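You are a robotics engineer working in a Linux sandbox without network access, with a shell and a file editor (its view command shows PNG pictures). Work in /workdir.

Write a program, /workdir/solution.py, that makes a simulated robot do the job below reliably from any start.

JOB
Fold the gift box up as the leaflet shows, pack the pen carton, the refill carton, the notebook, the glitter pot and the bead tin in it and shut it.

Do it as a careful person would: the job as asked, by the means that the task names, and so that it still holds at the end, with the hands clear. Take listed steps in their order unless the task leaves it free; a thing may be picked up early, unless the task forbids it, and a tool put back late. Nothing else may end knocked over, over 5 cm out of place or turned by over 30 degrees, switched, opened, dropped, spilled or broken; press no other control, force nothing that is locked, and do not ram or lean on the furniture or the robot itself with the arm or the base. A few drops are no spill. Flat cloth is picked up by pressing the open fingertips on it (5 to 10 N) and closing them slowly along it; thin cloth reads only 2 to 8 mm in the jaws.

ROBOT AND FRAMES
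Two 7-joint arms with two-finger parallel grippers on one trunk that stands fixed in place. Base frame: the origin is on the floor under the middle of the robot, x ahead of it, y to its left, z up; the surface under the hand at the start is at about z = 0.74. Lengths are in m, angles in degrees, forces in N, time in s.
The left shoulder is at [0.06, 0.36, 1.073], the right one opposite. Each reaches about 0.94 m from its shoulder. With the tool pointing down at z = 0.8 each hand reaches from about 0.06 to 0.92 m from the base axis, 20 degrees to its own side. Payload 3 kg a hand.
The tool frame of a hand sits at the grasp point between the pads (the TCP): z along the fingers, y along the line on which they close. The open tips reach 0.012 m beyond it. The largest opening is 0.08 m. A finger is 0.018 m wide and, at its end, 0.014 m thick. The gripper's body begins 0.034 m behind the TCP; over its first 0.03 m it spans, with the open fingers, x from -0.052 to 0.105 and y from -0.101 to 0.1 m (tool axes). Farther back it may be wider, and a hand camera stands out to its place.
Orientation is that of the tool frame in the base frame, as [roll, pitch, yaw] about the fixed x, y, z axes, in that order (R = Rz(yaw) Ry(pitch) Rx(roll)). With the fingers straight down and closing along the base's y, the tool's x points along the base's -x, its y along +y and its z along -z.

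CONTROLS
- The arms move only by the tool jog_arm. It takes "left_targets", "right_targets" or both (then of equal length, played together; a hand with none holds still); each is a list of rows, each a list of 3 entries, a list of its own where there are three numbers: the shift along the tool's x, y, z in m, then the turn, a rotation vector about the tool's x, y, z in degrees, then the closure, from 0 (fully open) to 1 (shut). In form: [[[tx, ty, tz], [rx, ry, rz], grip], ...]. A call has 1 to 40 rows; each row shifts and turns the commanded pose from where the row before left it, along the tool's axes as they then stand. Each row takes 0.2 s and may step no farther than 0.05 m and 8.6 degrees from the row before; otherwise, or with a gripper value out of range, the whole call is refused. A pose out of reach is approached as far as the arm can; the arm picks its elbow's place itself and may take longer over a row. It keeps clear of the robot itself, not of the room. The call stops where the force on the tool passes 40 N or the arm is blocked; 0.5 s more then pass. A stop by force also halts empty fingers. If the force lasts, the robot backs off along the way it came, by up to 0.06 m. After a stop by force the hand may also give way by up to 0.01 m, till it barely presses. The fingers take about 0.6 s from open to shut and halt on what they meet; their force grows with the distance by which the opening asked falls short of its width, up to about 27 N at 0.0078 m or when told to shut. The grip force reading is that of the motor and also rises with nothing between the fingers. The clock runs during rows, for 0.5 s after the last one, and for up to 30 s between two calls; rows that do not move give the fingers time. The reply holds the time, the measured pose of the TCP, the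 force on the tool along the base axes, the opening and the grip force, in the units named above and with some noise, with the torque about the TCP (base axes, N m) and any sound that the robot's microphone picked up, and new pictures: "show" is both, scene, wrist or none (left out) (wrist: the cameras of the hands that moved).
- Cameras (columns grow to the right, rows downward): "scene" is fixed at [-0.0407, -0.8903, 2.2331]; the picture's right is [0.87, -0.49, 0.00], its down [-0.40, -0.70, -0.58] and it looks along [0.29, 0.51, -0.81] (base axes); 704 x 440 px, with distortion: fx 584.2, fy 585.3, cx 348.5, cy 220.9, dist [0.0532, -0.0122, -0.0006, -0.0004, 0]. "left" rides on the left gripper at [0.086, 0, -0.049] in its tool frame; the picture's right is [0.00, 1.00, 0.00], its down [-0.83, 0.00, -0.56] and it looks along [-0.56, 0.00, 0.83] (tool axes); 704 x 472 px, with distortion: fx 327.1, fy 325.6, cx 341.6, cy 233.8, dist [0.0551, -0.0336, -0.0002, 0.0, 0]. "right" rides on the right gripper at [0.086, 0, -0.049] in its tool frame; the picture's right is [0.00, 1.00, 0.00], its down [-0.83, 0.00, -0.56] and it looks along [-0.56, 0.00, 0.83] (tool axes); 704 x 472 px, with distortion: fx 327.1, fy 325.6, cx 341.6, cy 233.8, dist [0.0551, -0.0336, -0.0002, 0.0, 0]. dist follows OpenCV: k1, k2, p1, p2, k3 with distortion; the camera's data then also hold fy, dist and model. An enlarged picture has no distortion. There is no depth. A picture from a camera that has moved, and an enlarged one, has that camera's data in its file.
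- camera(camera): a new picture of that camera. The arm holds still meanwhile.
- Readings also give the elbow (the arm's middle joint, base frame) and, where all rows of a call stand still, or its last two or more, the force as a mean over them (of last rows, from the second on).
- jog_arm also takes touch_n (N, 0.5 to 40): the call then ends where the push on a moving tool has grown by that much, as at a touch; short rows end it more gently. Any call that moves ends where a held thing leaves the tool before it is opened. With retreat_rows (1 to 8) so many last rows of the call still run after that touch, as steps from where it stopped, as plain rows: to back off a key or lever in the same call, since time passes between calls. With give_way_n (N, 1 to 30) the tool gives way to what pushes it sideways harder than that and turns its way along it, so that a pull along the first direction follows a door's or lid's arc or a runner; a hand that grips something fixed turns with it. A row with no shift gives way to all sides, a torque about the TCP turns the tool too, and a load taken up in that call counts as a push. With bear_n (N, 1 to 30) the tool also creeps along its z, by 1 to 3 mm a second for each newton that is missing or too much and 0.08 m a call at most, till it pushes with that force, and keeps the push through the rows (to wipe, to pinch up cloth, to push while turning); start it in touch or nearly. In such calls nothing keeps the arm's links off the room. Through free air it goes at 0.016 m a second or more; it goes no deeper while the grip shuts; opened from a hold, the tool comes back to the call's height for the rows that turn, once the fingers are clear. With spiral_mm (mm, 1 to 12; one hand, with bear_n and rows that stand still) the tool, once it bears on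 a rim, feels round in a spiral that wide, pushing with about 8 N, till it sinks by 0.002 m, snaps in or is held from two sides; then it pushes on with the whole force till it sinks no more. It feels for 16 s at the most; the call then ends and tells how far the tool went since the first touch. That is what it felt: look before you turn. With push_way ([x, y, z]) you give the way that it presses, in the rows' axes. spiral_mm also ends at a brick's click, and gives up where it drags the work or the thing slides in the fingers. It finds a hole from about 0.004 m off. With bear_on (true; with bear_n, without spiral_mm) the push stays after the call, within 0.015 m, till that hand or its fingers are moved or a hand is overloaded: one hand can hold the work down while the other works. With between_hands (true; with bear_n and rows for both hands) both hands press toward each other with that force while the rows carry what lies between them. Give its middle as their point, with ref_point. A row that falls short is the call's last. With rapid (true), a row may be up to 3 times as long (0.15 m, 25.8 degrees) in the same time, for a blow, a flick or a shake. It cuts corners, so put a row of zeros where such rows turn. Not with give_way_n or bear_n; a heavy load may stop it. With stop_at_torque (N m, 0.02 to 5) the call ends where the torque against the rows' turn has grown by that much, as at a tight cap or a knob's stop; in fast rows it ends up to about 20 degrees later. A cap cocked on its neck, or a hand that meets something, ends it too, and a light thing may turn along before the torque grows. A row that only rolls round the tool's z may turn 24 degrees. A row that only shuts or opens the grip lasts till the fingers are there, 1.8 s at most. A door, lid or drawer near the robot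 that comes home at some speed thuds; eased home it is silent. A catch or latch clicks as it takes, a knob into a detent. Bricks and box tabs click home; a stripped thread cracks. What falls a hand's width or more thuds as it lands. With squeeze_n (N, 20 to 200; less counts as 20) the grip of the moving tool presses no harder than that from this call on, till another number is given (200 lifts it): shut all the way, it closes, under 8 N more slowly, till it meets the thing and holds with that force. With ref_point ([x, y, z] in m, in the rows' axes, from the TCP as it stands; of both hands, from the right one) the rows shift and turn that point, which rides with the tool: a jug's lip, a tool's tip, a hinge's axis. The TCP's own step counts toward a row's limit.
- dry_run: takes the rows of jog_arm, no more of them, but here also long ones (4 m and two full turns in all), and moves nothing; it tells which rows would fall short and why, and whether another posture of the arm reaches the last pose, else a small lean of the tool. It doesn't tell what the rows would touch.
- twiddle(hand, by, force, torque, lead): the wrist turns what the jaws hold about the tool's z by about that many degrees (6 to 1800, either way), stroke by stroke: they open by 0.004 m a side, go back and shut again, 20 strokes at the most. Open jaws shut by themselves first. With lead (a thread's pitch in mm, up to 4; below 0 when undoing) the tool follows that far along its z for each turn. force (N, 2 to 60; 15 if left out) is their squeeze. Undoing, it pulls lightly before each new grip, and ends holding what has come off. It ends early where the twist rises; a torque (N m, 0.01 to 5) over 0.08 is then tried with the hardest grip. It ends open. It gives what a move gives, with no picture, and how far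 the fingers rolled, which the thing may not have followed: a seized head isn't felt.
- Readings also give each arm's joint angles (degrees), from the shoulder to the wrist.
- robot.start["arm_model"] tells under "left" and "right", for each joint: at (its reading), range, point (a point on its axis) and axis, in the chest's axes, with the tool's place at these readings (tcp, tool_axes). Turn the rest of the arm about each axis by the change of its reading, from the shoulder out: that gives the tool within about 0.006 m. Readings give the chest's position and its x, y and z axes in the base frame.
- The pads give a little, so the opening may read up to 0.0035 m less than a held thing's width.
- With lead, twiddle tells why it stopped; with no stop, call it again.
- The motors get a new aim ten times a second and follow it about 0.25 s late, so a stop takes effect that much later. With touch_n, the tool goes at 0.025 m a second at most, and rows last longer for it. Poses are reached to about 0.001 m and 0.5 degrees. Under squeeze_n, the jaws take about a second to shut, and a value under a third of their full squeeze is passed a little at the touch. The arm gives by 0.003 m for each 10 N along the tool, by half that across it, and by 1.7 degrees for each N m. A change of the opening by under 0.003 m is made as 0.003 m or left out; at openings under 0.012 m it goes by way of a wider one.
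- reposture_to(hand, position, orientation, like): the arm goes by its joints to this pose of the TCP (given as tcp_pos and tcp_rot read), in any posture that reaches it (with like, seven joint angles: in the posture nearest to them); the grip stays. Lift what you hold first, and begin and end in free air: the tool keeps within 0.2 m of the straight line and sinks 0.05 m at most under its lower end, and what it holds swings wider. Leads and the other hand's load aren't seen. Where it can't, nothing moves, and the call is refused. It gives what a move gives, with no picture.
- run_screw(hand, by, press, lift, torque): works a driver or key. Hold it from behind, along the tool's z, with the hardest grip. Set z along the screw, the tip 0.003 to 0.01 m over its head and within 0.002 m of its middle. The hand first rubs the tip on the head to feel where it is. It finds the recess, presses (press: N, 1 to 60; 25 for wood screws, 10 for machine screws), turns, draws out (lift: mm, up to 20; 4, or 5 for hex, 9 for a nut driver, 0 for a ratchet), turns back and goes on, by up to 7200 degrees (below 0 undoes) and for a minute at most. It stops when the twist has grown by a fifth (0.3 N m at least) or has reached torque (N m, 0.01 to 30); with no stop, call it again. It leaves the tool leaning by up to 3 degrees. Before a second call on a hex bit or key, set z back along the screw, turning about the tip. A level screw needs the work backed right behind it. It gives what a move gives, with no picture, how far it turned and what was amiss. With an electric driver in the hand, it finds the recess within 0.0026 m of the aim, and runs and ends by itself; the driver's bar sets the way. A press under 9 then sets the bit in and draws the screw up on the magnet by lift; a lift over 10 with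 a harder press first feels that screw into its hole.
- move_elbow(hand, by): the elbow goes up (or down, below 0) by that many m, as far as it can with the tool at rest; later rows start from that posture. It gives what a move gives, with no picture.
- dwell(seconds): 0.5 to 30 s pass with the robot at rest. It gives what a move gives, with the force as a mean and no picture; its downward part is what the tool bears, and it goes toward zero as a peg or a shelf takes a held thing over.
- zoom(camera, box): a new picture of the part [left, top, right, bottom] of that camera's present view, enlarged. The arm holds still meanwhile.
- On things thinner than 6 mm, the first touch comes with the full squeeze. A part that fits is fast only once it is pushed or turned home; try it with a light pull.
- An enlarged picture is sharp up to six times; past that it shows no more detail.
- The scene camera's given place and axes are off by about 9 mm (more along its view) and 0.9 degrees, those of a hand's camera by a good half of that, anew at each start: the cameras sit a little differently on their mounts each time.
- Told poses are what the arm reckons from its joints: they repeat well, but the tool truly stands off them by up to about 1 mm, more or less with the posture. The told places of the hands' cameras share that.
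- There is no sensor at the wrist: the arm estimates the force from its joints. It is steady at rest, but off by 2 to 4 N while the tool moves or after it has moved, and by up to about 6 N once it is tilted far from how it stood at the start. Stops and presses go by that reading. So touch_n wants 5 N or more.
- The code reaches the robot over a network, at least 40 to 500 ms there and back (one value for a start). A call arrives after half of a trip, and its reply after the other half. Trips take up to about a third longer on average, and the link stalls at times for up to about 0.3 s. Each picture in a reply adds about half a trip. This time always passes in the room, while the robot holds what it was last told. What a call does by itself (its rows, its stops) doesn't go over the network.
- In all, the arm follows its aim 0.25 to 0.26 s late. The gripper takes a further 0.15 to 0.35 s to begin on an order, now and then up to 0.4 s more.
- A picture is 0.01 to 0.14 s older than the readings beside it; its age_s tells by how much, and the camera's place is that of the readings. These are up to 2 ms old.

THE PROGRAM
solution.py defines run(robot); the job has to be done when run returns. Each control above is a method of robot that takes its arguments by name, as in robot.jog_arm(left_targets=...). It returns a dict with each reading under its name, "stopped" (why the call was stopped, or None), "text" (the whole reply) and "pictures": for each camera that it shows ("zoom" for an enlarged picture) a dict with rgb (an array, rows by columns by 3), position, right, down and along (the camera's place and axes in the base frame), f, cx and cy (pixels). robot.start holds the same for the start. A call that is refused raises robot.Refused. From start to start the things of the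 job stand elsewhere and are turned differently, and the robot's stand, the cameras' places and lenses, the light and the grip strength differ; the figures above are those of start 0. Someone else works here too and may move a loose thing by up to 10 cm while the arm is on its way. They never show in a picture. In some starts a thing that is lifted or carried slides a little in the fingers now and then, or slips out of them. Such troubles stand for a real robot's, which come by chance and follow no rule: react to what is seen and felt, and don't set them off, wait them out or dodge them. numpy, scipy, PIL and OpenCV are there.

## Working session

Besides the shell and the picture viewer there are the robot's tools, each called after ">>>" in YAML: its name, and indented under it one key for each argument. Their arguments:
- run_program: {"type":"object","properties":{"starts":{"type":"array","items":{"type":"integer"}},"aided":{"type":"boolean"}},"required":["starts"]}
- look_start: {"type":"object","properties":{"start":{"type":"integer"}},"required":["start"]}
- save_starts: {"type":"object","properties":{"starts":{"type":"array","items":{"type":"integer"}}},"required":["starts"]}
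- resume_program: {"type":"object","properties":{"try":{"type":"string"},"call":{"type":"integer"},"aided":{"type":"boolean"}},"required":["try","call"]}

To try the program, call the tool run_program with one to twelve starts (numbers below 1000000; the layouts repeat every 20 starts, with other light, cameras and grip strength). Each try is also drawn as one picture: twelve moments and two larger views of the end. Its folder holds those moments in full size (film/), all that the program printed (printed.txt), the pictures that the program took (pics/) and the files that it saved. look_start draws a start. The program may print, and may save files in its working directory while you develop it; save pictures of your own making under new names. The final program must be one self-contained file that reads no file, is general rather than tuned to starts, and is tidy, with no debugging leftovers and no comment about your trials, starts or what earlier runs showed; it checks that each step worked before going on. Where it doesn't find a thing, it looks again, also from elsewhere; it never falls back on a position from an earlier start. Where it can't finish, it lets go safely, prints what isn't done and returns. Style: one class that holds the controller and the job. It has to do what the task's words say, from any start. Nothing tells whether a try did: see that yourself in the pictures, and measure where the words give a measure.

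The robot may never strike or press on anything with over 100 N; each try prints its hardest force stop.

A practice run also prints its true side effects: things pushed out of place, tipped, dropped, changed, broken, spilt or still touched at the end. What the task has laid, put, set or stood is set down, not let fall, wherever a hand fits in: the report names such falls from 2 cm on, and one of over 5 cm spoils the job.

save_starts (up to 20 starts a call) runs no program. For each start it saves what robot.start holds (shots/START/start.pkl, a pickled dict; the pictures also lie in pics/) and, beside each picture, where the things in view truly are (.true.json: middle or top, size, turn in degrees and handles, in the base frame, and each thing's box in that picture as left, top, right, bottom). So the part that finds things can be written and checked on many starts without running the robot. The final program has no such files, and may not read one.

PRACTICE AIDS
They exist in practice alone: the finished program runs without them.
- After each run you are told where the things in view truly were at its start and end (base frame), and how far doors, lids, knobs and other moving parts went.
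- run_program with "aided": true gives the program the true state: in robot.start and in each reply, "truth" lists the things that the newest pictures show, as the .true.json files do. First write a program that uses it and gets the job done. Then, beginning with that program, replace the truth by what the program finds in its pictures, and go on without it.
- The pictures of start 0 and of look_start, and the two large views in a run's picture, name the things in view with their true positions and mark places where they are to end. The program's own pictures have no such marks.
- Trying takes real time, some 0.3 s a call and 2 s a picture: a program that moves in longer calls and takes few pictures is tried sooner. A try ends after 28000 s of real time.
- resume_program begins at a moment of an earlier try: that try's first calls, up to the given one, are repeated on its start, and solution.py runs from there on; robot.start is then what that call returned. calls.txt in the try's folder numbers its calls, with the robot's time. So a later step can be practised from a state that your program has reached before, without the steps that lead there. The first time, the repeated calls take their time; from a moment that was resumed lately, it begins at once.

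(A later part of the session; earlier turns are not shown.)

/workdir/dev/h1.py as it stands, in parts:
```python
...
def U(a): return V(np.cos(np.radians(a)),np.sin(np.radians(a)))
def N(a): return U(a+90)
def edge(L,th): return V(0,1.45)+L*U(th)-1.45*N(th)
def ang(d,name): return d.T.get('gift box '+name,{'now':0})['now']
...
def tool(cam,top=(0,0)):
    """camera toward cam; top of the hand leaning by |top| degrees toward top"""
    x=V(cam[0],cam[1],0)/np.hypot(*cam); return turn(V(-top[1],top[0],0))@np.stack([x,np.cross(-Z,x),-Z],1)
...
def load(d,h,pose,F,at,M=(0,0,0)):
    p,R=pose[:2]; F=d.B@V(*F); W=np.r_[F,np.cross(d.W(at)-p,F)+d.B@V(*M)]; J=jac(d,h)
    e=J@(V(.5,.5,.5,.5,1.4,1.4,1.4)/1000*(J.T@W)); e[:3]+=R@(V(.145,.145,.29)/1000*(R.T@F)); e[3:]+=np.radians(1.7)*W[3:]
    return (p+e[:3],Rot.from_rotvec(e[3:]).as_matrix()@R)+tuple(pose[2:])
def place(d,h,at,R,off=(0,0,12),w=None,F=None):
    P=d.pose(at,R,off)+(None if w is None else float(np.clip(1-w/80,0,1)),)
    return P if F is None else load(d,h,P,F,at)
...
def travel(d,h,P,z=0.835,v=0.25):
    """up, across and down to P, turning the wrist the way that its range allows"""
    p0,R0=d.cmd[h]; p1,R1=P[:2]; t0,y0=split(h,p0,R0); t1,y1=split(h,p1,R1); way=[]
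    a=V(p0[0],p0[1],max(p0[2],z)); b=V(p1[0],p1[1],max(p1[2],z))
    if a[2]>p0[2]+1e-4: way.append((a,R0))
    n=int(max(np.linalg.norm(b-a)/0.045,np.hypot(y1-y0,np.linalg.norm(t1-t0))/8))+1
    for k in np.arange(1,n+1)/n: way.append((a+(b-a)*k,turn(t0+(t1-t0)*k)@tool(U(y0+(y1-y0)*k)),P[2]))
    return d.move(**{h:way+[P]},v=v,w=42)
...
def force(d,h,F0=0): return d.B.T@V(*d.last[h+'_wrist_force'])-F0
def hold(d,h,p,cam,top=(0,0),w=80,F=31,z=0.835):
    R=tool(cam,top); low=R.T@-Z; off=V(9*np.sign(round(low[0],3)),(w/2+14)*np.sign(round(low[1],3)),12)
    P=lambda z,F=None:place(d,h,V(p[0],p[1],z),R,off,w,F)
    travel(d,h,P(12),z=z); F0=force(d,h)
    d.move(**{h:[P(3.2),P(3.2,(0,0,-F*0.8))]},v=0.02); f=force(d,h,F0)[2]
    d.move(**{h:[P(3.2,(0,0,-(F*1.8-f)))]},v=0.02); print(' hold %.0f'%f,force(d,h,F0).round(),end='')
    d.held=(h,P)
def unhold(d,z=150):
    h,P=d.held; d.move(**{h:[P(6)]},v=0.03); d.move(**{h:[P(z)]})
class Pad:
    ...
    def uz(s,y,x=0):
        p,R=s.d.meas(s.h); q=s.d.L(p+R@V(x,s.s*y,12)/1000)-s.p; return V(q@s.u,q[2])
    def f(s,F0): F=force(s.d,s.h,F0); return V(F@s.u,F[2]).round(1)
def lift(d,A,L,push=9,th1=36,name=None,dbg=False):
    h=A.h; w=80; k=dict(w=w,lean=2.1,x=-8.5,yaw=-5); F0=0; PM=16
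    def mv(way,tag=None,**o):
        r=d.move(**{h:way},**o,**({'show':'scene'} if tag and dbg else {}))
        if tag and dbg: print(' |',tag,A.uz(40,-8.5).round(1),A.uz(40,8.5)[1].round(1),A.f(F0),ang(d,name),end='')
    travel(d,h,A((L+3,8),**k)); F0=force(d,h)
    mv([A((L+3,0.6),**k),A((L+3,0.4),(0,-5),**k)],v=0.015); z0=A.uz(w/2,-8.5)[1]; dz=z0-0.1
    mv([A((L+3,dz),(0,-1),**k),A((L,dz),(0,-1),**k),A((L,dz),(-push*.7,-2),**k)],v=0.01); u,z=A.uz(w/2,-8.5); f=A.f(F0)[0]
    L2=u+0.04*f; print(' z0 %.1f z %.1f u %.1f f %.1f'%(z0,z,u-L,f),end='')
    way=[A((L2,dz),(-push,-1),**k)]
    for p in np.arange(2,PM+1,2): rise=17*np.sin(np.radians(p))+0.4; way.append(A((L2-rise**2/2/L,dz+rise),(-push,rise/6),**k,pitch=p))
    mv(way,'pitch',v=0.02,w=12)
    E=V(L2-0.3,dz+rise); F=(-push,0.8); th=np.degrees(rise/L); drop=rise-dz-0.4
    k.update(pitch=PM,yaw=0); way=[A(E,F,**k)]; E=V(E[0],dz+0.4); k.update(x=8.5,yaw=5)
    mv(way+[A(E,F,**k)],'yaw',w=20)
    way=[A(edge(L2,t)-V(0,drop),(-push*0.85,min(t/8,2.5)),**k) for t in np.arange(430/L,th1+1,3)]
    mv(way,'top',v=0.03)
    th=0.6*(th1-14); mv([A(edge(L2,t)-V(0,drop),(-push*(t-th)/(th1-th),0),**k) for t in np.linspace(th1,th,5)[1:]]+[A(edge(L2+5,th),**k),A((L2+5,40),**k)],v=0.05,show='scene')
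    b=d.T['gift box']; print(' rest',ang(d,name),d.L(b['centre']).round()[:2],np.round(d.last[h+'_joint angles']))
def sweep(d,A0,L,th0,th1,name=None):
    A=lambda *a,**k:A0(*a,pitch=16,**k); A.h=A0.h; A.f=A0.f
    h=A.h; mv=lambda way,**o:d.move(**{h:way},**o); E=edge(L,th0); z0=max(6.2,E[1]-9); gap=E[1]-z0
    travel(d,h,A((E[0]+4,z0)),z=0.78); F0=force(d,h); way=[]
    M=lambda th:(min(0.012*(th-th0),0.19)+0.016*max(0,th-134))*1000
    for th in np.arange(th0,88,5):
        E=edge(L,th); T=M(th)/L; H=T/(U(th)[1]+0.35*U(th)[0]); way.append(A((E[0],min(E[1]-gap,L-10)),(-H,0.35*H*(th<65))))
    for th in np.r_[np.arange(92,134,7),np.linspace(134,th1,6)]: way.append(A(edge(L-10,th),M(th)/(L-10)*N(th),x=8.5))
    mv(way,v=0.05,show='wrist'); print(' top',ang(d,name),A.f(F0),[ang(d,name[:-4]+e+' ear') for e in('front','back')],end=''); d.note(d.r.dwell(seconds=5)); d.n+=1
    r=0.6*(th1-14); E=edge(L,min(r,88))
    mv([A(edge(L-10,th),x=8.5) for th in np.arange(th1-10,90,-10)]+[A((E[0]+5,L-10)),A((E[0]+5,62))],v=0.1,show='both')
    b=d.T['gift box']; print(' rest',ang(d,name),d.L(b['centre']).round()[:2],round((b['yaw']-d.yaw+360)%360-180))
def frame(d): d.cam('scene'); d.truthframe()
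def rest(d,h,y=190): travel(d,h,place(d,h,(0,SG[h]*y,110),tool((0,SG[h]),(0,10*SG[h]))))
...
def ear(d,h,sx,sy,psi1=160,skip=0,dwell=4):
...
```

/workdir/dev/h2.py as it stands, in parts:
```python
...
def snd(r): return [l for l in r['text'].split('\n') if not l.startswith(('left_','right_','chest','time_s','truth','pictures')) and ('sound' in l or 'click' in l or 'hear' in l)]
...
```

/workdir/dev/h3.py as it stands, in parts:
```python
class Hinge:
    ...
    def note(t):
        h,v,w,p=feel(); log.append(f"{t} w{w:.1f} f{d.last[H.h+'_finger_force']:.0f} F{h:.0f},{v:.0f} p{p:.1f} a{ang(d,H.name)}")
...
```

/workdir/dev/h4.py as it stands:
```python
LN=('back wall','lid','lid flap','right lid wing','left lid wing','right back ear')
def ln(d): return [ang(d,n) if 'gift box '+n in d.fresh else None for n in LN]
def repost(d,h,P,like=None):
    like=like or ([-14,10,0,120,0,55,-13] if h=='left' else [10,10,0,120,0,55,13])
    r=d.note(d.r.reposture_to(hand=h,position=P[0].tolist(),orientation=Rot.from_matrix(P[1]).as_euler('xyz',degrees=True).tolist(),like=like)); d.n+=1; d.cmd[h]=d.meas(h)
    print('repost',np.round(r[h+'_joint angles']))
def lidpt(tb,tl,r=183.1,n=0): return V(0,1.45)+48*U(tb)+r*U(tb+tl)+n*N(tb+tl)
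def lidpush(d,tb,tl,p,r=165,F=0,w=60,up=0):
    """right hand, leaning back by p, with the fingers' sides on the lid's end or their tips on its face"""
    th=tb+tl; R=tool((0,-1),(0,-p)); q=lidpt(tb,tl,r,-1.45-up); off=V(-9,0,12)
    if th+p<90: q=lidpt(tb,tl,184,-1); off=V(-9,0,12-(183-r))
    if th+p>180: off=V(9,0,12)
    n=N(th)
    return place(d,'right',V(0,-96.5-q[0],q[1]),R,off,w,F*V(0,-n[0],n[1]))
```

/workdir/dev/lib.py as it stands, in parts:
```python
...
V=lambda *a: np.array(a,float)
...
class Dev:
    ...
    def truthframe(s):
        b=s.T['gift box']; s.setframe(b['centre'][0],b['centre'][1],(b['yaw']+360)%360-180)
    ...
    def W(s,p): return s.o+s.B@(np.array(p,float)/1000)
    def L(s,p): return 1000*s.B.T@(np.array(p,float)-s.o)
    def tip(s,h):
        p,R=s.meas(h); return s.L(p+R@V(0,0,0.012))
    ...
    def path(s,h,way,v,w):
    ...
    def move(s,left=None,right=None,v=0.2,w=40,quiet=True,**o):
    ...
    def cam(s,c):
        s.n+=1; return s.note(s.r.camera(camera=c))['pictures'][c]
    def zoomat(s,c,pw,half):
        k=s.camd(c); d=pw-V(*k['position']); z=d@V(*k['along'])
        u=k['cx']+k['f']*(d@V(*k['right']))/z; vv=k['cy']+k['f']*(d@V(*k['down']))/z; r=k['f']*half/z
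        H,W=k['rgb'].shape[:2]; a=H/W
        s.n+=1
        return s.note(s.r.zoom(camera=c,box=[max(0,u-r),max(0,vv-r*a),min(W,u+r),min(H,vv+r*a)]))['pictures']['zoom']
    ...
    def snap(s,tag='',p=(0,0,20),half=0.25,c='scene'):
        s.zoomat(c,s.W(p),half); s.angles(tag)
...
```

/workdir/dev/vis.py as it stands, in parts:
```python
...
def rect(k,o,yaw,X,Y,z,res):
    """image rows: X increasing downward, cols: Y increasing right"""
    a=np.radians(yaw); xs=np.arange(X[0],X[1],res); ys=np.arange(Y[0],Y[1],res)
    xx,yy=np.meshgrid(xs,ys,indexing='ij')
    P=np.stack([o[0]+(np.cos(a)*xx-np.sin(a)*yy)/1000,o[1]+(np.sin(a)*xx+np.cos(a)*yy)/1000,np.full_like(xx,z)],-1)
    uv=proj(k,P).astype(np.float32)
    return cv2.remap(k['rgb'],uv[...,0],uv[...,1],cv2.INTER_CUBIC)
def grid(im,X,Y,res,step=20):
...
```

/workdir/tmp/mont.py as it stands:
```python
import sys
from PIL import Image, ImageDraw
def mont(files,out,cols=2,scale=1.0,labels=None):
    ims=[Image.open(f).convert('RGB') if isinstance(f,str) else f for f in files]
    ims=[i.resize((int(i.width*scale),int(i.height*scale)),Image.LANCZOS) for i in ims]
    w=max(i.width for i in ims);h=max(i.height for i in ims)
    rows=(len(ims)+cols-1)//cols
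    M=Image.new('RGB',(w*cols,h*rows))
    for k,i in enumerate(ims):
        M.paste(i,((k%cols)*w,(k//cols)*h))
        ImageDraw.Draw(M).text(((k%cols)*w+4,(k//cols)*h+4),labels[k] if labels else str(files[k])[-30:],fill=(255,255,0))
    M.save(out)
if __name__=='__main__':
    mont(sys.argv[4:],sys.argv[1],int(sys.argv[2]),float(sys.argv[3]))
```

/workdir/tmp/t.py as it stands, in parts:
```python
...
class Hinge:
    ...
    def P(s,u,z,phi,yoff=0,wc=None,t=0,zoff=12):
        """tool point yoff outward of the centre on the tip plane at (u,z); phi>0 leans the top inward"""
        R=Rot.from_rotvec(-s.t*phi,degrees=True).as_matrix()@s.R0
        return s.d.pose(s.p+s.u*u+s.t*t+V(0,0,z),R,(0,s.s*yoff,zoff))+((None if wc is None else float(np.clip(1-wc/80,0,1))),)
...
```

>>> resume_program:
  try: "068_start8"
  call: 309
  aided: true

```text
start 8: the program ran to its end; ended at 627 s after 9 calls; force stops 0; side effects: none; picture: runs/069_start8/film.png
truly, at the start (base frame, m): gift box middle [0.529, -0.111, 0.741], turned 164.0 degrees; pen carton middle [0.477, 0.421, 0.768], turned -24.0 degrees; gift box inside top [0.529, -0.113, 0.743], turned 164.0 degrees; refill carton middle [0.446, 0.372, 0.766], turned -22.0 degrees; notebook middle [0.376, 0.3, 0.766], turned -18.0 degrees; glitter pot middle [0.472, 0.288, 0.767], turned -22.0 degrees; bead tin middle [0.443, 0.219, 0.767], turned -22.0 degrees; order board middle [0.437, 0.324, 0.749], turned -22.0 degrees; gift box front wall middle [0.563, 0.005, 0.741], turned to -0.0 degrees (shut 90.0, open 0.0); gift box wall top middle [0.571, 0.031, 0.741], turned to -0.0 degrees (shut 90.0, open 0.0); gift box inner wall middle [0.579, 0.057, 0.741], turned to 0.0 degrees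 (shut 90.0, open 0.0); gift box left front ear middle [0.675, -0.026, 0.741], turned to -0.0 degrees (shut 90.0, open 0.0); gift box right front ear middle [0.453, 0.039, 0.741], turned to -0.0 degrees (shut 90.0, open 0.0); gift box leaflet middle [0.829, -0.057, 0.873], turned -102.0 degrees; gift box left side middle [0.64, -0.144, 0.741], turned to 0.0 degrees (shut 90.0, open 0.0); gift box right side middle [0.418, -0.078, 0.741], turned to 0.0 degrees (shut 90.0, open 0.0)
truly, at the end (base frame, m): gift box middle [0.539, -0.106, 0.741], turned 164.0 degrees; gift box inside top [0.538, -0.107, 0.743], turned 164.0 degrees; gift box lid flap middle [0.468, -0.349, 0.91], turned to 91.6 degrees (shut 90.0, open 0.0); gift box lid middle [0.483, -0.3, 0.833], turned to 8.9 degrees (shut 90.0, open 0.0); gift box left lid wing middle [0.567, -0.313, 0.849], turned to 95.6 degrees (shut 90.0, open 0.0); gift box right lid wing middle [0.406, -0.267, 0.848], turned to 101.8 degrees (shut 90.0, open 0.0); gift box wall top middle [0.565, -0.016, 0.79], turned to 81.1 degrees (shut 90.0, open 0.0); gift box front wall middle [0.565, -0.013, 0.766], turned to 89.5 degrees (shut 90.0, open 0.0); gift box inner wall middle [0.563, -0.02, 0.767], turned to 98.0 degrees (shut 90.0, open 0.0); gift box back wall middle [0.506, -0.218, 0.755], turned to 35.1 degrees (shut 90.0, open 0.0); gift box left back ear middle [0.576, -0.21, 0.766], turned to 97.2 degrees (shut 90.0, open 0.0); gift box right back ear middle [0.451, -0.175, 0.766], turned to 96.3 degrees (shut 90.0, open 0.0); gift box left side middle [0.627, -0.131, 0.766], turned to 88.8 degrees (shut 90.0, open 0.0); gift box right side middle [0.45, -0.08, 0.766], turned to 89.5 degrees (shut 90.0, open 0.0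); gift box leaflet middle [0.829, -0.057, 0.873], turned -102.0 degrees; order board middle [0.437, 0.324, 0.749], turned -22.0 degrees
truly, parts that move: gift box front wall turns from 90 (shut) to 0 (open) degrees: -0 at the start, -0 to 89.5 on the way, 89.5 at the end; gift box wall top turns from 90 (shut) to 0 (open) degrees: -0 at the start, -0 to 81.1 on the way, 81.1 at the end; gift box inner wall turns from 90 (shut) to 0 (open) degrees: 0 at the start, 0 to 98 on the way, 98 at the end; gift box left front ear turns from 90 (shut) to 0 (open) degrees: -0 at the start, -0 to -0 on the way, -0 at the end; gift box right front ear turns from 90 (shut) to 0 (open) degrees: -0 at the start, -0 to -0 on the way, -0 at the end; gift box left side turns from 90 (shut) to 0 (open) degrees: 0 at the start, 0 to 88.8 on the way, 88.8 at the end; gift box right side turns from 90 (shut) to 0 (open) degrees: 0 at the start, 0 to 89.6 on the way, 89.5 at the end; gift box lid flap turns from 90 (shut) to 0 (open) degrees: 96.8 at the start, 86.2 to 96.8 on the way, 91.6 at the end
 | 40 2 [35.3, 23.8, 91.6, 101.8, 95.6, 96.3] [   0.3 -231.   167. ] [-0.6 -0.8 -2. ] [] 0 [0. 0. 1.] [  -1. -184.  108.]
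 | 60 3 [55.6, 24.3, 91.6, 101.8, 95.6, 96.3] [   0.2 -161.8  199.4] [ 1.4 -0.9 -1.2] [] 0 [0. 0. 1.] [  -2. -140.  131.]
 | 84 4 [None, 24.1, 91.6, 101.8, 95.6, None] [  1.3 -70.3 204.3] [ 1.4  0.3 -0.7] [] 0 [0. 0. 1.] [ -1. -81. 137.]
 | back 6 [34.9, 9.1, 91.6, 101.8, 95.6, 96.3] [   0.  -269.4  135.7] [-0.7  1.1 -1.2] [] 0 [0. 0. 1.] [  -1. -202.   93.]
[35.1, 8.9, 91.6, 101.8, 95.6, 96.3]
```

```bash
cd /workdir; cat dev/h1.py dev/h2.py dev/h4.py - <<'EOF' | sh dev/mk.sh
def main(robot):
    d=Dev(robot,(0.539,-0.106,-16)); h='right'; F0=force(d,h); d.cam('left'); d.truthframe()
    def mv(way,tag,**o):
        r=d.move(**{h:way},show='both',**o)
        print(' |',tag,d.n,ln(d),d.tip(h).round(1),force(d,h,F0).round(1),snd(r),d.T['gift box']['tilt'],d.L(d.T['gift box']['centre']).round(),d.L(d.T['gift box lid']['centre']).round())
        if r['stopped']: raise Quit
    R=tool((0,1),(0,25)); P=lambda z,F=None,y=94:place(d,'left',V(0,y,z),R,(9,0,12),80,F)
    travel(d,'left',P(62)); G0=force(d,'left'); d.move(left=[P(51),P(51,(0,0,-16))],v=0.02); print(force(d,'left',G0).round(),d.tip('left').round(1))
    lean=lambda t:np.interp(t,[8,50,90,130,180],[10,35,40,30,15])
    S=lambda tb,tl,**k:lidpush(d,tb,tl,lean(tb+tl),**k)
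    mv([S(t,np.interp(t,[35,50],[9,20])) for t in np.arange(35,81,4)],'80',v=0.1)
    mv([S(82,t) for t in np.arange(24,53,4)],'52',v=0.1)
    d.move(left=[P(60),P(75,y=170)],v=0.05)
    for t in(60,68,72,76,80,84): mv([S(82,t-4),S(82,t)],t,v=0.05)
    d.zoomat('left',d.W((0,80,50)),0.12)
EOF
```

```text
(no output)
```

>>> resume_program:
  try: "069_start8"
  call: 318
  aided: true

```text
start 8: the program ran to its end; ended at 649 s after 13 calls; force stops 0; side effects: gift box lid is still touched; picture: runs/070_start8/film.png
truly, at the start (base frame, m): gift box middle [0.529, -0.111, 0.741], turned 164.0 degrees; pen carton middle [0.477, 0.421, 0.768], turned -24.0 degrees; gift box inside top [0.529, -0.113, 0.743], turned 164.0 degrees; refill carton middle [0.446, 0.372, 0.766], turned -22.0 degrees; notebook middle [0.376, 0.3, 0.766], turned -18.0 degrees; glitter pot middle [0.472, 0.288, 0.767], turned -22.0 degrees; bead tin middle [0.443, 0.219, 0.767], turned -22.0 degrees; order board middle [0.437, 0.324, 0.749], turned -22.0 degrees; gift box front wall middle [0.563, 0.005, 0.741], turned to -0.0 degrees (shut 90.0, open 0.0); gift box wall top middle [0.571, 0.031, 0.741], turned to -0.0 degrees (shut 90.0, open 0.0); gift box inner wall middle [0.579, 0.057, 0.741], turned to 0.0 degrees (shut 90.0, open 0.0); gift box left front ear middle [0.675, -0.026, 0.741], turned to -0.0 degrees (shut 90.0, open 0.0); gift box right front ear middle [0.453, 0.039, 0.741], turned to -0.0 degrees (shut 90.0, open 0.0); gift box leaflet middle [0.829, -0.057, 0.873], turned -102.0 degrees; gift box left side middle [0.64, -0.144, 0.741], turned to 0.0 degrees (shut 90.0, open 0.0); gift box right side middle [0.418, -0.078, 0.741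], turned to 0.0 degrees (shut 90.0, open 0.0)
truly, at the end (base frame, m): gift box middle [0.546, -0.078, 0.741], turned 164.0 degrees; pen carton middle [0.477, 0.421, 0.768], turned -24.0 degrees; refill carton middle [0.446, 0.372, 0.766], turned -22.0 degrees; notebook middle [0.376, 0.3, 0.766], turned -18.0 degrees; glitter pot middle [0.472, 0.288, 0.767], turned -22.0 degrees; bead tin middle [0.443, 0.219, 0.767], turned -22.0 degrees; gift box lid middle [0.543, -0.086, 0.816], turned to 72.3 degrees (shut 90.0, open 0.0); gift box lid flap middle [0.568, 0.003, 0.824], turned to 91.5 degrees (shut 90.0, open 0.0); gift box wall top middle [0.571, 0.012, 0.79], turned to 81.2 degrees (shut 90.0, open 0.0); gift box front wall middle [0.572, 0.015, 0.766], turned to 89.5 degrees (shut 90.0, open 0.0); gift box inner wall middle [0.57, 0.008, 0.767], turned to 97.8 degrees (shut 90.0, open 0.0); gift box left lid wing middle [0.628, -0.101, 0.799], turned to 95.6 degrees (shut 90.0, open 0.0); gift box right lid wing middle [0.465, -0.056, 0.8], turned to 101.7 degrees (shut 90.0, open 0.0); gift box left side middle [0.634, -0.103, 0.766], turned to 88.8 degrees (shut 90.0, open 0.0); gift box right side middle [0.457, -0.054, 0.766], turned to 89.5 degrees (shut 90.0, open 0.0); gift box back wall middle [0.52, -0.171, 0.766], turned to 90.7 degrees (shut 90.0, open 0.0)
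truly, parts that move: gift box front wall turns from 90 (shut) to 0 (open) degrees: -0 at the start, -0 to 89.8 on the way, 89.5 at the end; gift box wall top turns from 90 (shut) to 0 (open) degrees: -0 at the start, -0 to 81.2 on the way, 81.2 at the end; gift box inner wall turns from 90 (shut) to 0 (open) degrees: 0 at the start, 0 to 98 on the way, 97.8 at the end; gift box left front ear turns from 90 (shut) to 0 (open) degrees: -0 at the start, -0 to -0 on the way, -0 at the end; gift box right front ear turns from 90 (shut) to 0 (open) degrees: -0 at the start, -0 to -0 on the way, -0 at the end; gift box left side turns from 90 (shut) to 0 (open) degrees: 0 at the start, 0 to 88.8 on the way, 88.8 at the end; gift box right side turns from 90 (shut) to 0 (open) degrees: 0 at the start, 0 to 89.5 on the way, 89.5 at the end; gift box lid flap turns from 90 (shut) to 0 (open) degrees: 91.6 at the start, 91.5 to 91.6 on the way, 91.5 at the end
[-2.  2. 16.] [-0.4 85.9 55.4]
 | 80 4 [80.8, 17.9, 91.6, 101.7, 95.6, 96.3] [ -0.4 -88.2 205.5] [ 0.1  0.3 -1.5] [] 0 [0. 0. 2.] [ -0. -90. 140.]
 | 52 5 [90.7, 41.7, 91.6, 101.7, 95.6, None] [  0.7   2.3 163.7] [-0.6 -0.4 -0.4] [] 0 [0. 0. 2.] [ -1. -34. 117.]
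 | 60 7 [90.7, 49.1, 91.6, 101.7, 95.6, None] [  0.6  17.9 146.9] [-0.1  0.5  1.4] [] 0 [-1.  5.  1.] [ -1. -21. 109.]
 | 68 8 [90.7, 57.2, 91.6, 101.7, 95.6, None] [  1.2  30.4 127.5] [-0.9 -0.5 -0.3] [] 0 [-0.  7.  1.] [ -0. -10.  98.]
 | 72 9 [90.7, 61.5, 91.5, 101.7, 95.6, None] [  0.3  36.1 117.4] [0.  0.2 0.3] [] 0 [-1.  8.  1.] [-1. -7. 92.]
 | 76 10 [90.7, 65.6, 91.5, 101.7, 95.6, None] [  0.9  40.7 107.9] [-0.2  0.2 -0.3] [] 0 [-2.  9.  1.] [-1. -2. 86.]
 | 80 11 [90.7, 67.6, 91.5, 101.7, 95.6, None] [  0.8  61.6 103.2] [0.1 0.2 0.2] [] 0 [-1. 28.  1.] [-1. 17. 83.]
 | 84 12 [90.7, 72.3, 91.5, 101.7, 95.6, None] [ 0.7 65.1 92.2] [0.7 0.8 1. ] [] 0 [-1. 29.  1.] [-2. 20. 76.]
```

```bash
cd /workdir; ls runs/070_start8/pics | tail -4; python tmp/mont.py tmp/m.png 2 1 $(ls runs/070_start8/pics/*zoom.png) $(ls runs/070_start8/pics/*scene.png | tail -1)
```

```text
391_scene.json
391_scene.png
392_zoom.json
392_zoom.png
```

View /workdir/tmp/m.png

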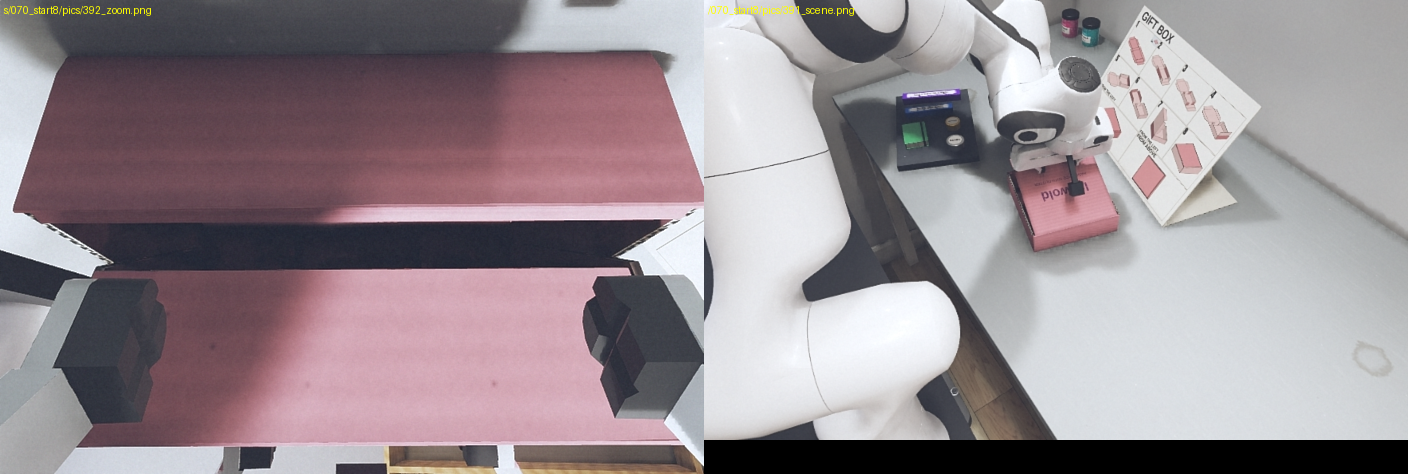

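```bash
cd /workdir; cat dev/h1.py dev/h2.py dev/h4.py - <<'EOF' | sh dev/mk.sh
def main(robot):
    d=Dev(robot,(0.546,-0.078,-16)); h='right'; F0=force(d,h); d.cam('left'); d.truthframe(); t0=d.tip(h)
    def mv(way,tag,**o):
        r=d.move(**{h:way},show='both',**o)
        print(' |',tag,d.n,ln(d),d.tip(h).round(1),force(d,h,F0).round(1),snd(r),d.T['gift box']['tilt'],d.L(d.T['gift box']['centre']).round(),d.L(d.T['gift box lid']['centre']).round())
        if r['stopped']: raise Quit
    R=tool((0,1),(0,40)); P=lambda z,F=None,y=97:place(d,'left',V(0,y,z),R,(9,0,12),80,F)
    d.move(left=[P(75,y=140),P(54,y=110),P(53)],v=0.05); d.move(left=[P(51,(0,0,-8))],v=0.02)
    p,R0=d.cmd[h]; Q=lambda dz,dy=0:(p+d.B@V(0,dy,dz)/1000,R0)
    mv([Q(-8,2)],1,v=0.02); mv([Q(-16,3.5)],2,v=0.02)
    d.move(left=[P(58,y=105),P(75,y=170)],v=0.05)
    for dz in(-24,-32,-38,-42,-46): mv([Q(dz,5)],dz,v=0.02)
    d.note(d.r.dwell(seconds=4)); d.n+=1
    mv([Q(-30,5)],'up',v=0.02); mv([Q(40,5)],'up',v=0.05); d.note(d.r.dwell(seconds=4)); d.n+=1
    d.zoomat('left',d.W((0,80,50)),0.12); d.snap('end',(0,0,30),0.2)
EOF
```

```text
(no output)
```

>>> resume_program:
  try: "070_start8"
  call: 331
  aided: true

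```text
start 8: the program ran to its end; ended at 678 s after 18 calls; force stops 0; side effects: gift box lid is still touched; picture: runs/071_start8/film.png
truly, at the start (base frame, m): gift box middle [0.529, -0.111, 0.741], turned 164.0 degrees; pen carton middle [0.477, 0.421, 0.768], turned -24.0 degrees; gift box inside top [0.529, -0.113, 0.743], turned 164.0 degrees; refill carton middle [0.446, 0.372, 0.766], turned -22.0 degrees; notebook middle [0.376, 0.3, 0.766], turned -18.0 degrees; glitter pot middle [0.472, 0.288, 0.767], turned -22.0 degrees; bead tin middle [0.443, 0.219, 0.767], turned -22.0 degrees; order board middle [0.437, 0.324, 0.749], turned -22.0 degrees; gift box front wall middle [0.563, 0.005, 0.741], turned to -0.0 degrees (shut 90.0, open 0.0); gift box wall top middle [0.571, 0.031, 0.741], turned to -0.0 degrees (shut 90.0, open 0.0); gift box inner wall middle [0.579, 0.057, 0.741], turned to 0.0 degrees (shut 90.0, open 0.0); gift box left front ear middle [0.675, -0.026, 0.741], turned to -0.0 degrees (shut 90.0, open 0.0); gift box right front ear middle [0.453, 0.039, 0.741], turned to -0.0 degrees (shut 90.0, open 0.0); gift box leaflet middle [0.829, -0.057, 0.873], turned -102.0 degrees; gift box left side middle [0.64, -0.144, 0.741], turned to 0.0 degrees (shut 90.0, open 0.0); gift box right side middle [0.418, -0.078, 0.741], turned to 0.0 degrees (shut 90.0, open 0.0)
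truly, at the end (base frame, m): gift box middle [0.546, -0.076, 0.741], turned 164.0 degrees; pen carton middle [0.477, 0.421, 0.768], turned -24.0 degrees; refill carton middle [0.446, 0.372, 0.766], turned -22.0 degrees; notebook middle [0.376, 0.3, 0.766], turned -18.0 degrees; glitter pot middle [0.472, 0.288, 0.767], turned -22.0 degrees; bead tin middle [0.443, 0.219, 0.767], turned -22.0 degrees; gift box lid flap middle [0.564, -0.013, 0.86], turned to 96.6 degrees (shut 90.0, open 0.0); gift box lid middle [0.54, -0.097, 0.834], turned to 67.1 degrees (shut 90.0, open 0.0); gift box wall top middle [0.571, 0.014, 0.79], turned to 81.2 degrees (shut 90.0, open 0.0); gift box front wall middle [0.572, 0.017, 0.766], turned to 89.5 degrees (shut 90.0, open 0.0); gift box inner wall middle [0.57, 0.01, 0.767], turned to 97.8 degrees (shut 90.0, open 0.0); gift box left lid wing middle [0.625, -0.109, 0.819], turned to 95.5 degrees (shut 90.0, open 0.0); gift box right lid wing middle [0.463, -0.063, 0.819], turned to 101.7 degrees (shut 90.0, open 0.0); gift box right front ear middle [0.511, 0.031, 0.766], turned to 89.6 degrees (shut 90.0, open 0.0); gift box left side middle [0.634, -0.101, 0.766], turned to 89.6 degrees (shut 90.0, open 0.0); gift box right side middle [0.458, -0.051, 0.766], turned to 89.6 degrees (shut 90.0, open 0.0)
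truly, parts that move: gift box front wall turns from 90 (shut) to 0 (open) degrees: -0 at the start, -0 to 89.8 on the way, 89.5 at the end; gift box wall top turns from 90 (shut) to 0 (open) degrees: -0 at the start, -0 to 81.2 on the way, 81.2 at the end; gift box inner wall turns from 90 (shut) to 0 (open) degrees: 0 at the start, 0 to 98 on the way, 97.8 at the end; gift box left front ear turns from 90 (shut) to 0 (open) degrees: -0 at the start, -0 to -0 on the way, -0 at the end; gift box right front ear turns from 90 (shut) to 0 (open) degrees: -0 at the start, -0 to 89.6 on the way, 89.6 at the end; gift box left side turns from 90 (shut) to 0 (open) degrees: 0 at the start, 0 to 89.7 on the way, 89.6 at the end; gift box right side turns from 90 (shut) to 0 (open) degrees: 0 at the start, 0 to 89.6 on the way, 89.6 at the end; gift box lid flap turns from 90 (shut) to 0 (open) degrees: 91.6 at the start, 91.5 to 103.5 on the way, 96.6 at the end
 | 1 4 [90.7, 76.3, 102.9, 101.7, 95.6, None] [ 1.7 37.9 83.5] [-0.4 -0.  -0.3] [] 0 [0. 0. 1.] [-0. -6. 70.]
 | 2 5 [90.6, 79.8, 103.3, 101.7, 95.6, None] [ 2.1 39.  75.8] [-0.5 -0.2 -0.4] [] 0 [-1. -1.  1.] [-0. -6. 65.]
 | -24 7 [90.7, 83.3, 96.7, 101.7, 95.6, None] [ 2.4 40.7 67.9] [-0.9 -0.2 -0.2] [] 0 [0. 0. 1.] [-1. -5. 59.]
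 | -32 8 [90.7, 87.1, 96.7, 101.7, 95.6, None] [ 1.9 41.3 59.6] [-2.3  0.8  0. ] [] 0 [0. 0. 1.] [-1. -5. 53.]
 | -38 9 [90.7, 89.5, 96.7, 101.7, 95.6, None] [ 1.8 40.4 54. ] [-1.   0.   0.4] [] 0 [-1. -1.  1.] [-1. -5. 49.]
 | -42 10 [90.7, 91.1, 96.7, 101.7, 95.6, None] [ 1.7 40.5 50.2] [-2.4 -0.9  0.8] [] 0 [-1. -1.  1.] [-1. -5. 47.]
 | -46 11 [90.7, 91.4, 96.7, 101.7, 95.6, None] [ 2.  40.3 49.4] [-3.2 -1.9  7.8] [] 0 [-1. -1.  1.] [-1. -5. 46.]
 | up 13 [89.1, 87.4, 96.7, 101.7, 95.6, None] [ 2.3 40.5 62.4] [-1.   0.3 -0.7] [] 0 [-1. -1.  1.] [ 0. -7. 55.]
 | up 14 [83.7, 67.0, 96.6, 101.7, 95.6, None] [  1.9  40.6 131.6] [-1.4 -1.2 -1.4] [] 0 [-1.  2.  1.] [ -1. -20.  94.]
end n 18 box [-1.  2.  1.] 0.0 tilt 0 {'lid flap': 96.6, 'lid': 67.1, 'wall top': 81.2, 'front wall': 89.5, 'inner wall': 97.8, 'left lid wing': 95.5, 'right lid wing': 101.7, 'right front ear': 89.6, 'left side': 89.6, 'right side': 89.6}
```

```bash
cd /workdir; ls runs/00[2-5]*/pics/*.png | head -40; cat > tmp/r2.py <<'EOF'
import sys; sys.path.insert(0,'dev'); from vis import *
f=sys.argv[1]; s=sys.argv[2]
k=load(f); T={x['name']:x for c in('scene','left','right') for x in json.load(open(f'shots/{s}/pics/000_{c}.true.json'))['things']}
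b=T['gift box']; X=(-160,160); Y=(-390,220)
im=grid(rect(k,b['centre'],b['yaw']+180,X,Y,0.7429,0.33),X,Y,0.33)
Image.fromarray(im).save('tmp/m.png')
EOF
python tmp/r2.py runs/002_start2/pics/006_zoom.png 2
```

```text
runs/002_start2/pics/000_left.png
runs/002_start2/pics/000_right.png
runs/002_start2/pics/000_scene.png
runs/002_start2/pics/001_zoom.png
runs/002_start2/pics/002_zoom.png
runs/002_start2/pics/003_zoom.png
runs/002_start2/pics/004_zoom.png
runs/002_start2/pics/005_zoom.png
runs/002_start2/pics/006_zoom.png
runs/003_start3/pics/000_left.png
runs/003_start3/pics/000_right.png
runs/003_start3/pics/000_scene.png
runs/003_start3/pics/002_right.png
runs/003_start3/pics/004_right.png
runs/003_start3/pics/007_left.png
runs/003_start3/pics/009_left.png
runs/004_start10/pics/000_left.png
runs/004_start10/pics/000_right.png
runs/004_start10/pics/000_scene.png
runs/004_start10/pics/002_right.png
runs/004_start10/pics/004_right.png
runs/004_start10/pics/007_right.png
runs/004_start10/pics/010_zoom.png
runs/004_start10/pics/011_zoom.png
runs/004_start10/pics/013_zoom.png
runs/004_start10/pics/014_zoom.png
runs/005_start10/pics/000_left.png
runs/005_start10/pics/000_right.png
runs/005_start10/pics/000_scene.png
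runs/005_start10/pics/013_zoom.png
runs/005_start10/pics/019_zoom.png
runs/005_start10/pics/021_zoom.png
```

View /workdir/tmp/m.png

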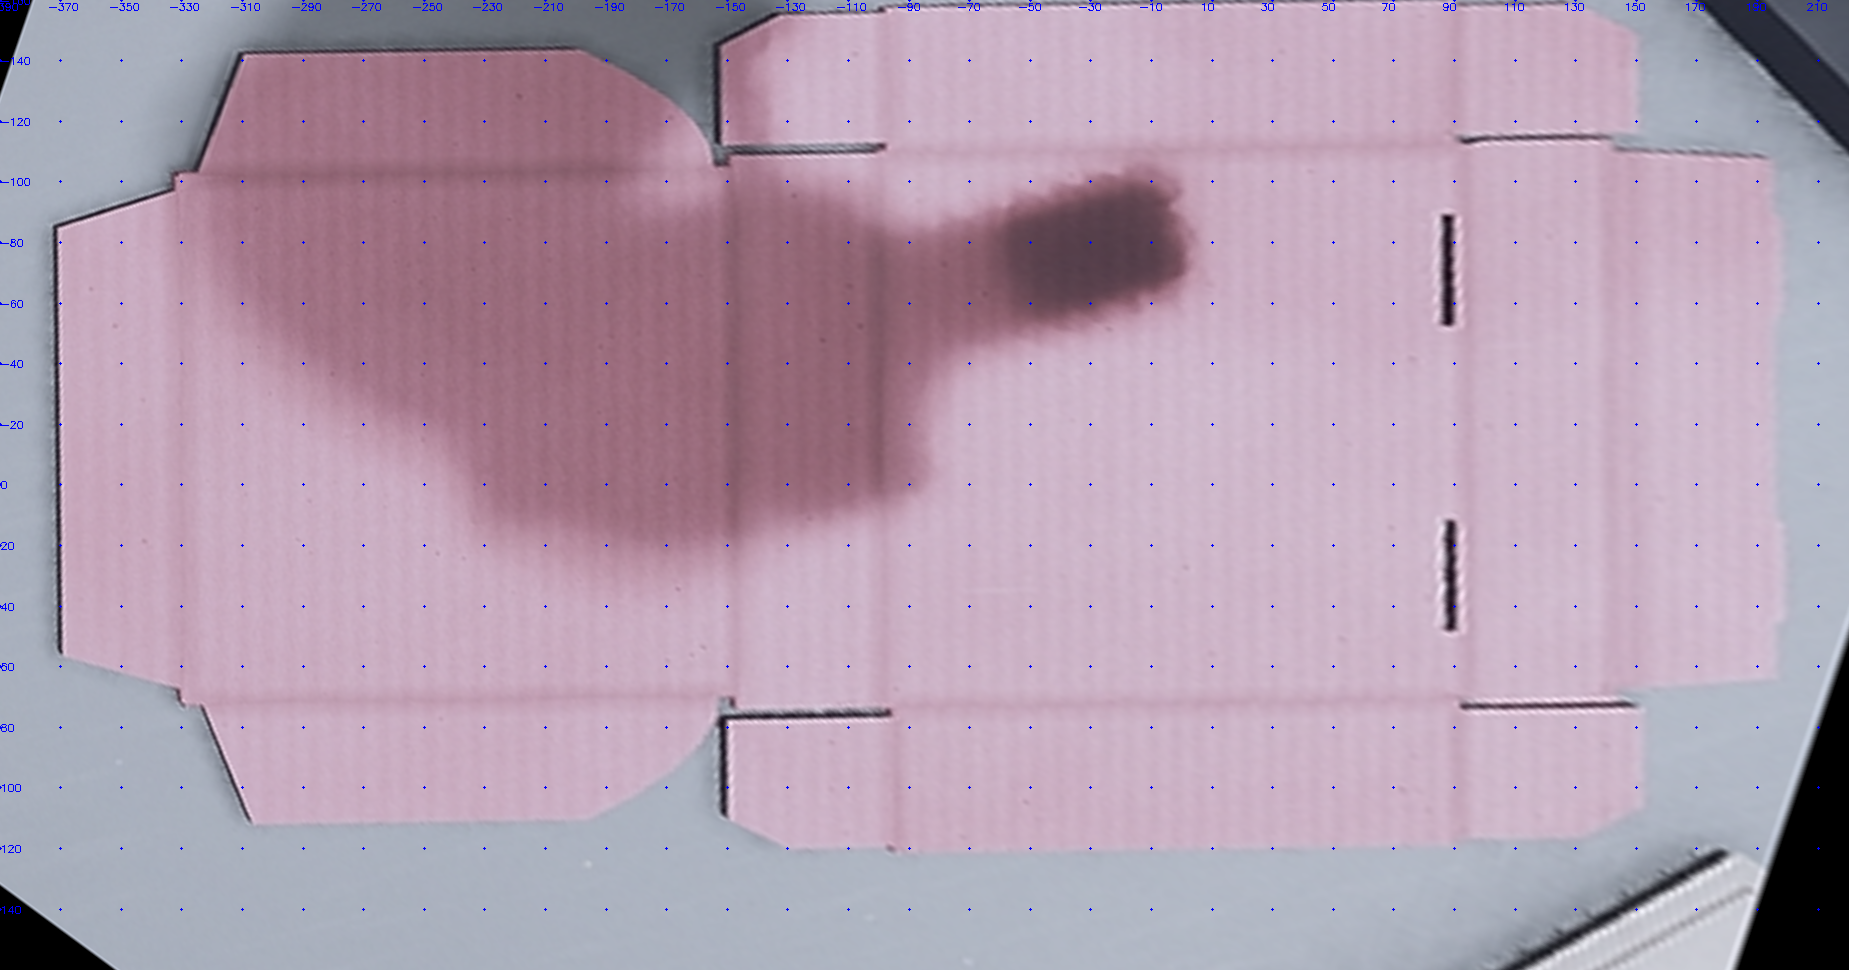

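```bash
cd /workdir; python - <<'EOF'
s=open('dev/h1.py').read()
s=s.replace("""def sweep(d,A0,L,th0,th1,name=None):""","""def sweep(d,A0,L,th0,th1,name=None,extra=0.016):""")
s=s.replace("0.016*max(0,th-134)","extra*max(0,th-134)")
s=s.replace("for th in np.r_[np.arange(92,134,7),np.linspace(134,th1,6)]:","for th in np.r_[np.arange(92,th1-3,6),th1]:")
s=s.replace("def lift(d,A,L,push=9,th1=36,name=None,dbg=False):\n    h=A.h; w=80;","def lift(d,A,L,push=9,th1=36,name=None,dbg=False,w=80):\n    h=A.h;")
s=s.replace("A.uz(40,-8.5).round(1),A.uz(40,8.5)[1]","A.uz(w/2,-8.5).round(1),A.uz(w/2,8.5)[1]")
open('dev/h1.py','w').write(s)
EOF
cat >> dev/h4.py <<'EOF'
def wing(d,sx,th1=130):
    name='left lid wing' if sx>0 else 'right lid wing'; print(name,end=''); h='right'
    frame(d); hold(d,'left',(10*sx,-168),(0,1),(0,19),z=0.80)
    for k in range(5):
        A=Pad(d,h,(87*sx,-290),(sx,0),(0,-1))
        if ang(d,name)>6: break
        lift(d,A,39.5,11,th1=40,name=name); d.truthframe()
    else: raise Quit
    d.move(**{h:[A((50,40),pitch=16)]})
    unhold(d,12); hold(d,'left',(-16*sx,-168),(0,1),(0,10),z=0.765)
    sweep(d,A,39.5,ang(d,name),th1,name,0); unhold(d,12)
def flap(d,th1=145):
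    name='lid flap'; h='right'; print(name,end=''); L=40.1
    frame(d); hold(d,'left',(0,-180),(0,1),(0,10),z=0.765)
    for k in range(5):
        A=Pad(d,h,(0,-327.6),(0,-1),(-1,0))
        if ang(d,name)>6: break
        lift(d,A,L,11,th1=44,name=name,w=50); d.truthframe()
    else: raise Quit
    R=tool((0,-1),(0,-14)); P=lambda uz,F=(0,0):place(d,h,V(0,-327.6-uz[0],uz[1]),R,(-9,0,12),50,V(0,-F[0],F[1]))
    th0=ang(d,name); E=edge(L,th0); z0=max(5.6,E[1]-9); gap=E[1]-z0; back=gap*np.tan(np.radians(14))
    travel(d,h,P((E[0]+3,z0)),z=0.80); F0=force(d,h); way=[]; M=lambda th:min(0.012*(th-th0),0.18)*1000
    for th in np.arange(th0,88,5):
        E=edge(L,th); T=M(th)/L; H=T/(U(th)[1]+0.35*U(th)[0]); z=min(E[1]-gap,L-10); way.append(P((E[0]-max(E[1]-z,0)*0.25*(th<75),z),(-H,0.35*H*(th<65))))
    for th in np.r_[np.arange(92,th1-3,6),th1]: way.append(P(edge(L-10,th),M(th)/(L-10)*N(th)))
    d.move(**{h:way},v=0.05,show='wrist'); print(' top',ang(d,name),force(d,h,F0).round(),end=''); d.note(d.r.dwell(seconds=4)); d.n+=1
    d.move(**{h:[P(edge(L-10,th)) for th in np.arange(th1-10,90,-10)]+[P((12,L-10)),P((12,70))]},v=0.1,show='both'); print(' rest',ang(d,name),'n',d.n)
EOF
cat dev/h1.py dev/h2.py dev/h4.py - <<'EOF' | sh dev/mk.sh
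def main(robot):
    d=Dev(robot,(0.524,-0.111,-18.2))
    d.move(right=[place(d,'right',(0,-74,70),tool((0,-1)))],v=0.05); rest(d,'right',240); frame(d)
    hold(d,'left',(0,55),(0,1),F=18)
    for sx in(-1,1): ear(d,'right',sx,-1,skip=7)
    rest(d,'right',330); unhold(d,70); print('n',d.n)
    wing(d,-1); wing(d,1); flap(d); unhold(d,70); d.snap('end',(0,-120,20),0.35)
EOF
```

```text
(no output)
```

>>> resume_program:
  try: "064_start8"
  call: 155
  aided: true

```text
start 8: the program ran to its end; ended at 319 s after 24 calls; force stops 1, the hardest at 40 N; side effects: gift box lid is still touched; picture: runs/072_start8/film.png
truly, at the start (base frame, m): gift box middle [0.529, -0.111, 0.741], turned 164.0 degrees; pen carton middle [0.477, 0.421, 0.768], turned -24.0 degrees; gift box inside top [0.529, -0.113, 0.743], turned 164.0 degrees; refill carton middle [0.446, 0.372, 0.766], turned -22.0 degrees; notebook middle [0.376, 0.3, 0.766], turned -18.0 degrees; glitter pot middle [0.472, 0.288, 0.767], turned -22.0 degrees; bead tin middle [0.443, 0.219, 0.767], turned -22.0 degrees; order board middle [0.437, 0.324, 0.749], turned -22.0 degrees; gift box front wall middle [0.563, 0.005, 0.741], turned to -0.0 degrees (shut 90.0, open 0.0); gift box wall top middle [0.571, 0.031, 0.741], turned to -0.0 degrees (shut 90.0, open 0.0); gift box inner wall middle [0.579, 0.057, 0.741], turned to 0.0 degrees (shut 90.0, open 0.0); gift box left front ear middle [0.675, -0.026, 0.741], turned to -0.0 degrees (shut 90.0, open 0.0); gift box right front ear middle [0.453, 0.039, 0.741], turned to -0.0 degrees (shut 90.0, open 0.0); gift box leaflet middle [0.829, -0.057, 0.873], turned -102.0 degrees; gift box left side middle [0.64, -0.144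, 0.741], turned to 0.0 degrees (shut 90.0, open 0.0); gift box right side middle [0.418, -0.078, 0.741], turned to 0.0 degrees (shut 90.0, open 0.0)
truly, at the end (base frame, m): gift box middle [0.534, -0.072, 0.742], turned 160.0 degrees; gift box inside top [0.533, -0.073, 0.743], turned 160.0 degrees; gift box back wall middle [0.493, -0.185, 0.741], turned to -0.1 degrees (shut 90.0, open 0.0); gift box lid middle [0.454, -0.294, 0.741], turned to 0.1 degrees (shut 90.0, open 0.0); gift box right lid wing middle [0.353, -0.262, 0.742], turned to 0.3 degrees (shut 90.0, open 0.0); gift box right back ear middle [0.44, -0.142, 0.766], turned to 79.6 degrees (shut 90.0, open 0.0); gift box left back ear middle [0.562, -0.186, 0.766], turned to 79.0 degrees (shut 90.0, open 0.0); gift box lid flap middle [0.417, -0.399, 0.741], turned to 0.0 degrees (shut 90.0, open 0.0); gift box left lid wing middle [0.553, -0.333, 0.742], turned to 0.3 degrees (shut 90.0, open 0.0); gift box right side middle [0.448, -0.041, 0.766], turned to 89.9 degrees (shut 90.0, open 0.0); gift box left side middle [0.62, -0.103, 0.766], turned to 88.8 degrees (shut 90.0, open 0.0); gift box inner wall middle [0.564, 0.013, 0.767], turned to 98.0 degrees (shut 90.0, open 0.0); gift box wall top middle [0.565, 0.016, 0.79], turned to 81.0 degrees (shut 90.0, open 0.0); gift box front wall middle [0.566, 0.019, 0.766], turned to 89.5 degrees (shut 90.0, open 0.0); gift box right front ear middle [0.507, 0.037, 0.766], turned to 89.6 degrees (shut 90.0, open 0.0); gift box leaflet middle [0.829, -0.057, 0.873], turned -102.0 degrees
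truly, parts that move: gift box front wall turns from 90 (shut) to 0 (open) degrees: -0 at the start, -0 to 89.5 on the way, 89.5 at the end; gift box wall top turns from 90 (shut) to 0 (open) degrees: -0 at the start, -0 to 81 on the way, 81 at the end; gift box inner wall turns from 90 (shut) to 0 (open) degrees: 0 at the start, 0 to 98 on the way, 98 at the end; gift box left front ear turns from 90 (shut) to 0 (open) degrees: -0 at the start, -0 to 89.6 on the way, 89.6 at the end; gift box right front ear turns from 90 (shut) to 0 (open) degrees: -0 at the start, -0 to 89.6 on the way, 89.6 at the end; gift box left side turns from 90 (shut) to 0 (open) degrees: 0 at the start, 0 to 88.9 on the way, 88.8 at the end; gift box right side turns from 90 (shut) to 0 (open) degrees: 0 at the start, 0 to 89.9 on the way, 89.9 at the end; gift box back wall turns from 90 (shut) to 0 (open) degrees: 0.3 at the start, -0.1 to 0.3 on the way, -0.1 at the end
 hold 15 [ 1.  1. 18.]  call 7 stopped in row 4 (right hand):  at 40 N 
right back ear [(91.7, 89.9, [-1.0, -1.0, -1.0]), (104.3, 89.9, [0.0, -1.0, -2.0])] -> 79.8
left back ear [(78.8, 88.8, [-1.0, 0.0, -1.0]), (88.8, 88.8, [-0.0, 0.0, -2.0])] -> 79.1
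n 19
right lid wing hold 6 [-1. -2. 32.]['right hand out of reach, approached as far as the arm can: row 5 (row 5: joint 4 at its end (1 is at the shoulder); short by 0.009 m and 0.0 degrees)', "right joints allow a turn about the tool's z of: [80.0, -130.0]", 'stops so far: 1, the hardest at 40 N'] call 24 right off by 0.046 q [-93.2, -3.7, 111.5, 173.8, 27.4, 4.0, -74.1]
```

```bash
cd /workdir; grep -n "" runs/072_start8/calls.txt | sed -n '156,166p' | cut -c1-200; python tmp/mont.py tmp/m.png 3 0.9 $(ls runs/072_start8/pics/*.png | head -6)
```

```text
156:156 271.3 s jog_arm
157:157 273.1 s jog_arm
158:158 273.3 s camera
159:159 277.1 s jog_arm
160:160 278.9 s jog_arm
161:161 279.7 s jog_arm
162:162 281.5 s jog_arm
163:163 283.1 s jog_arm
164:164 285.4 s jog_arm
165:165 290.1 s dwell
166:166 292.9 s jog_arm
```

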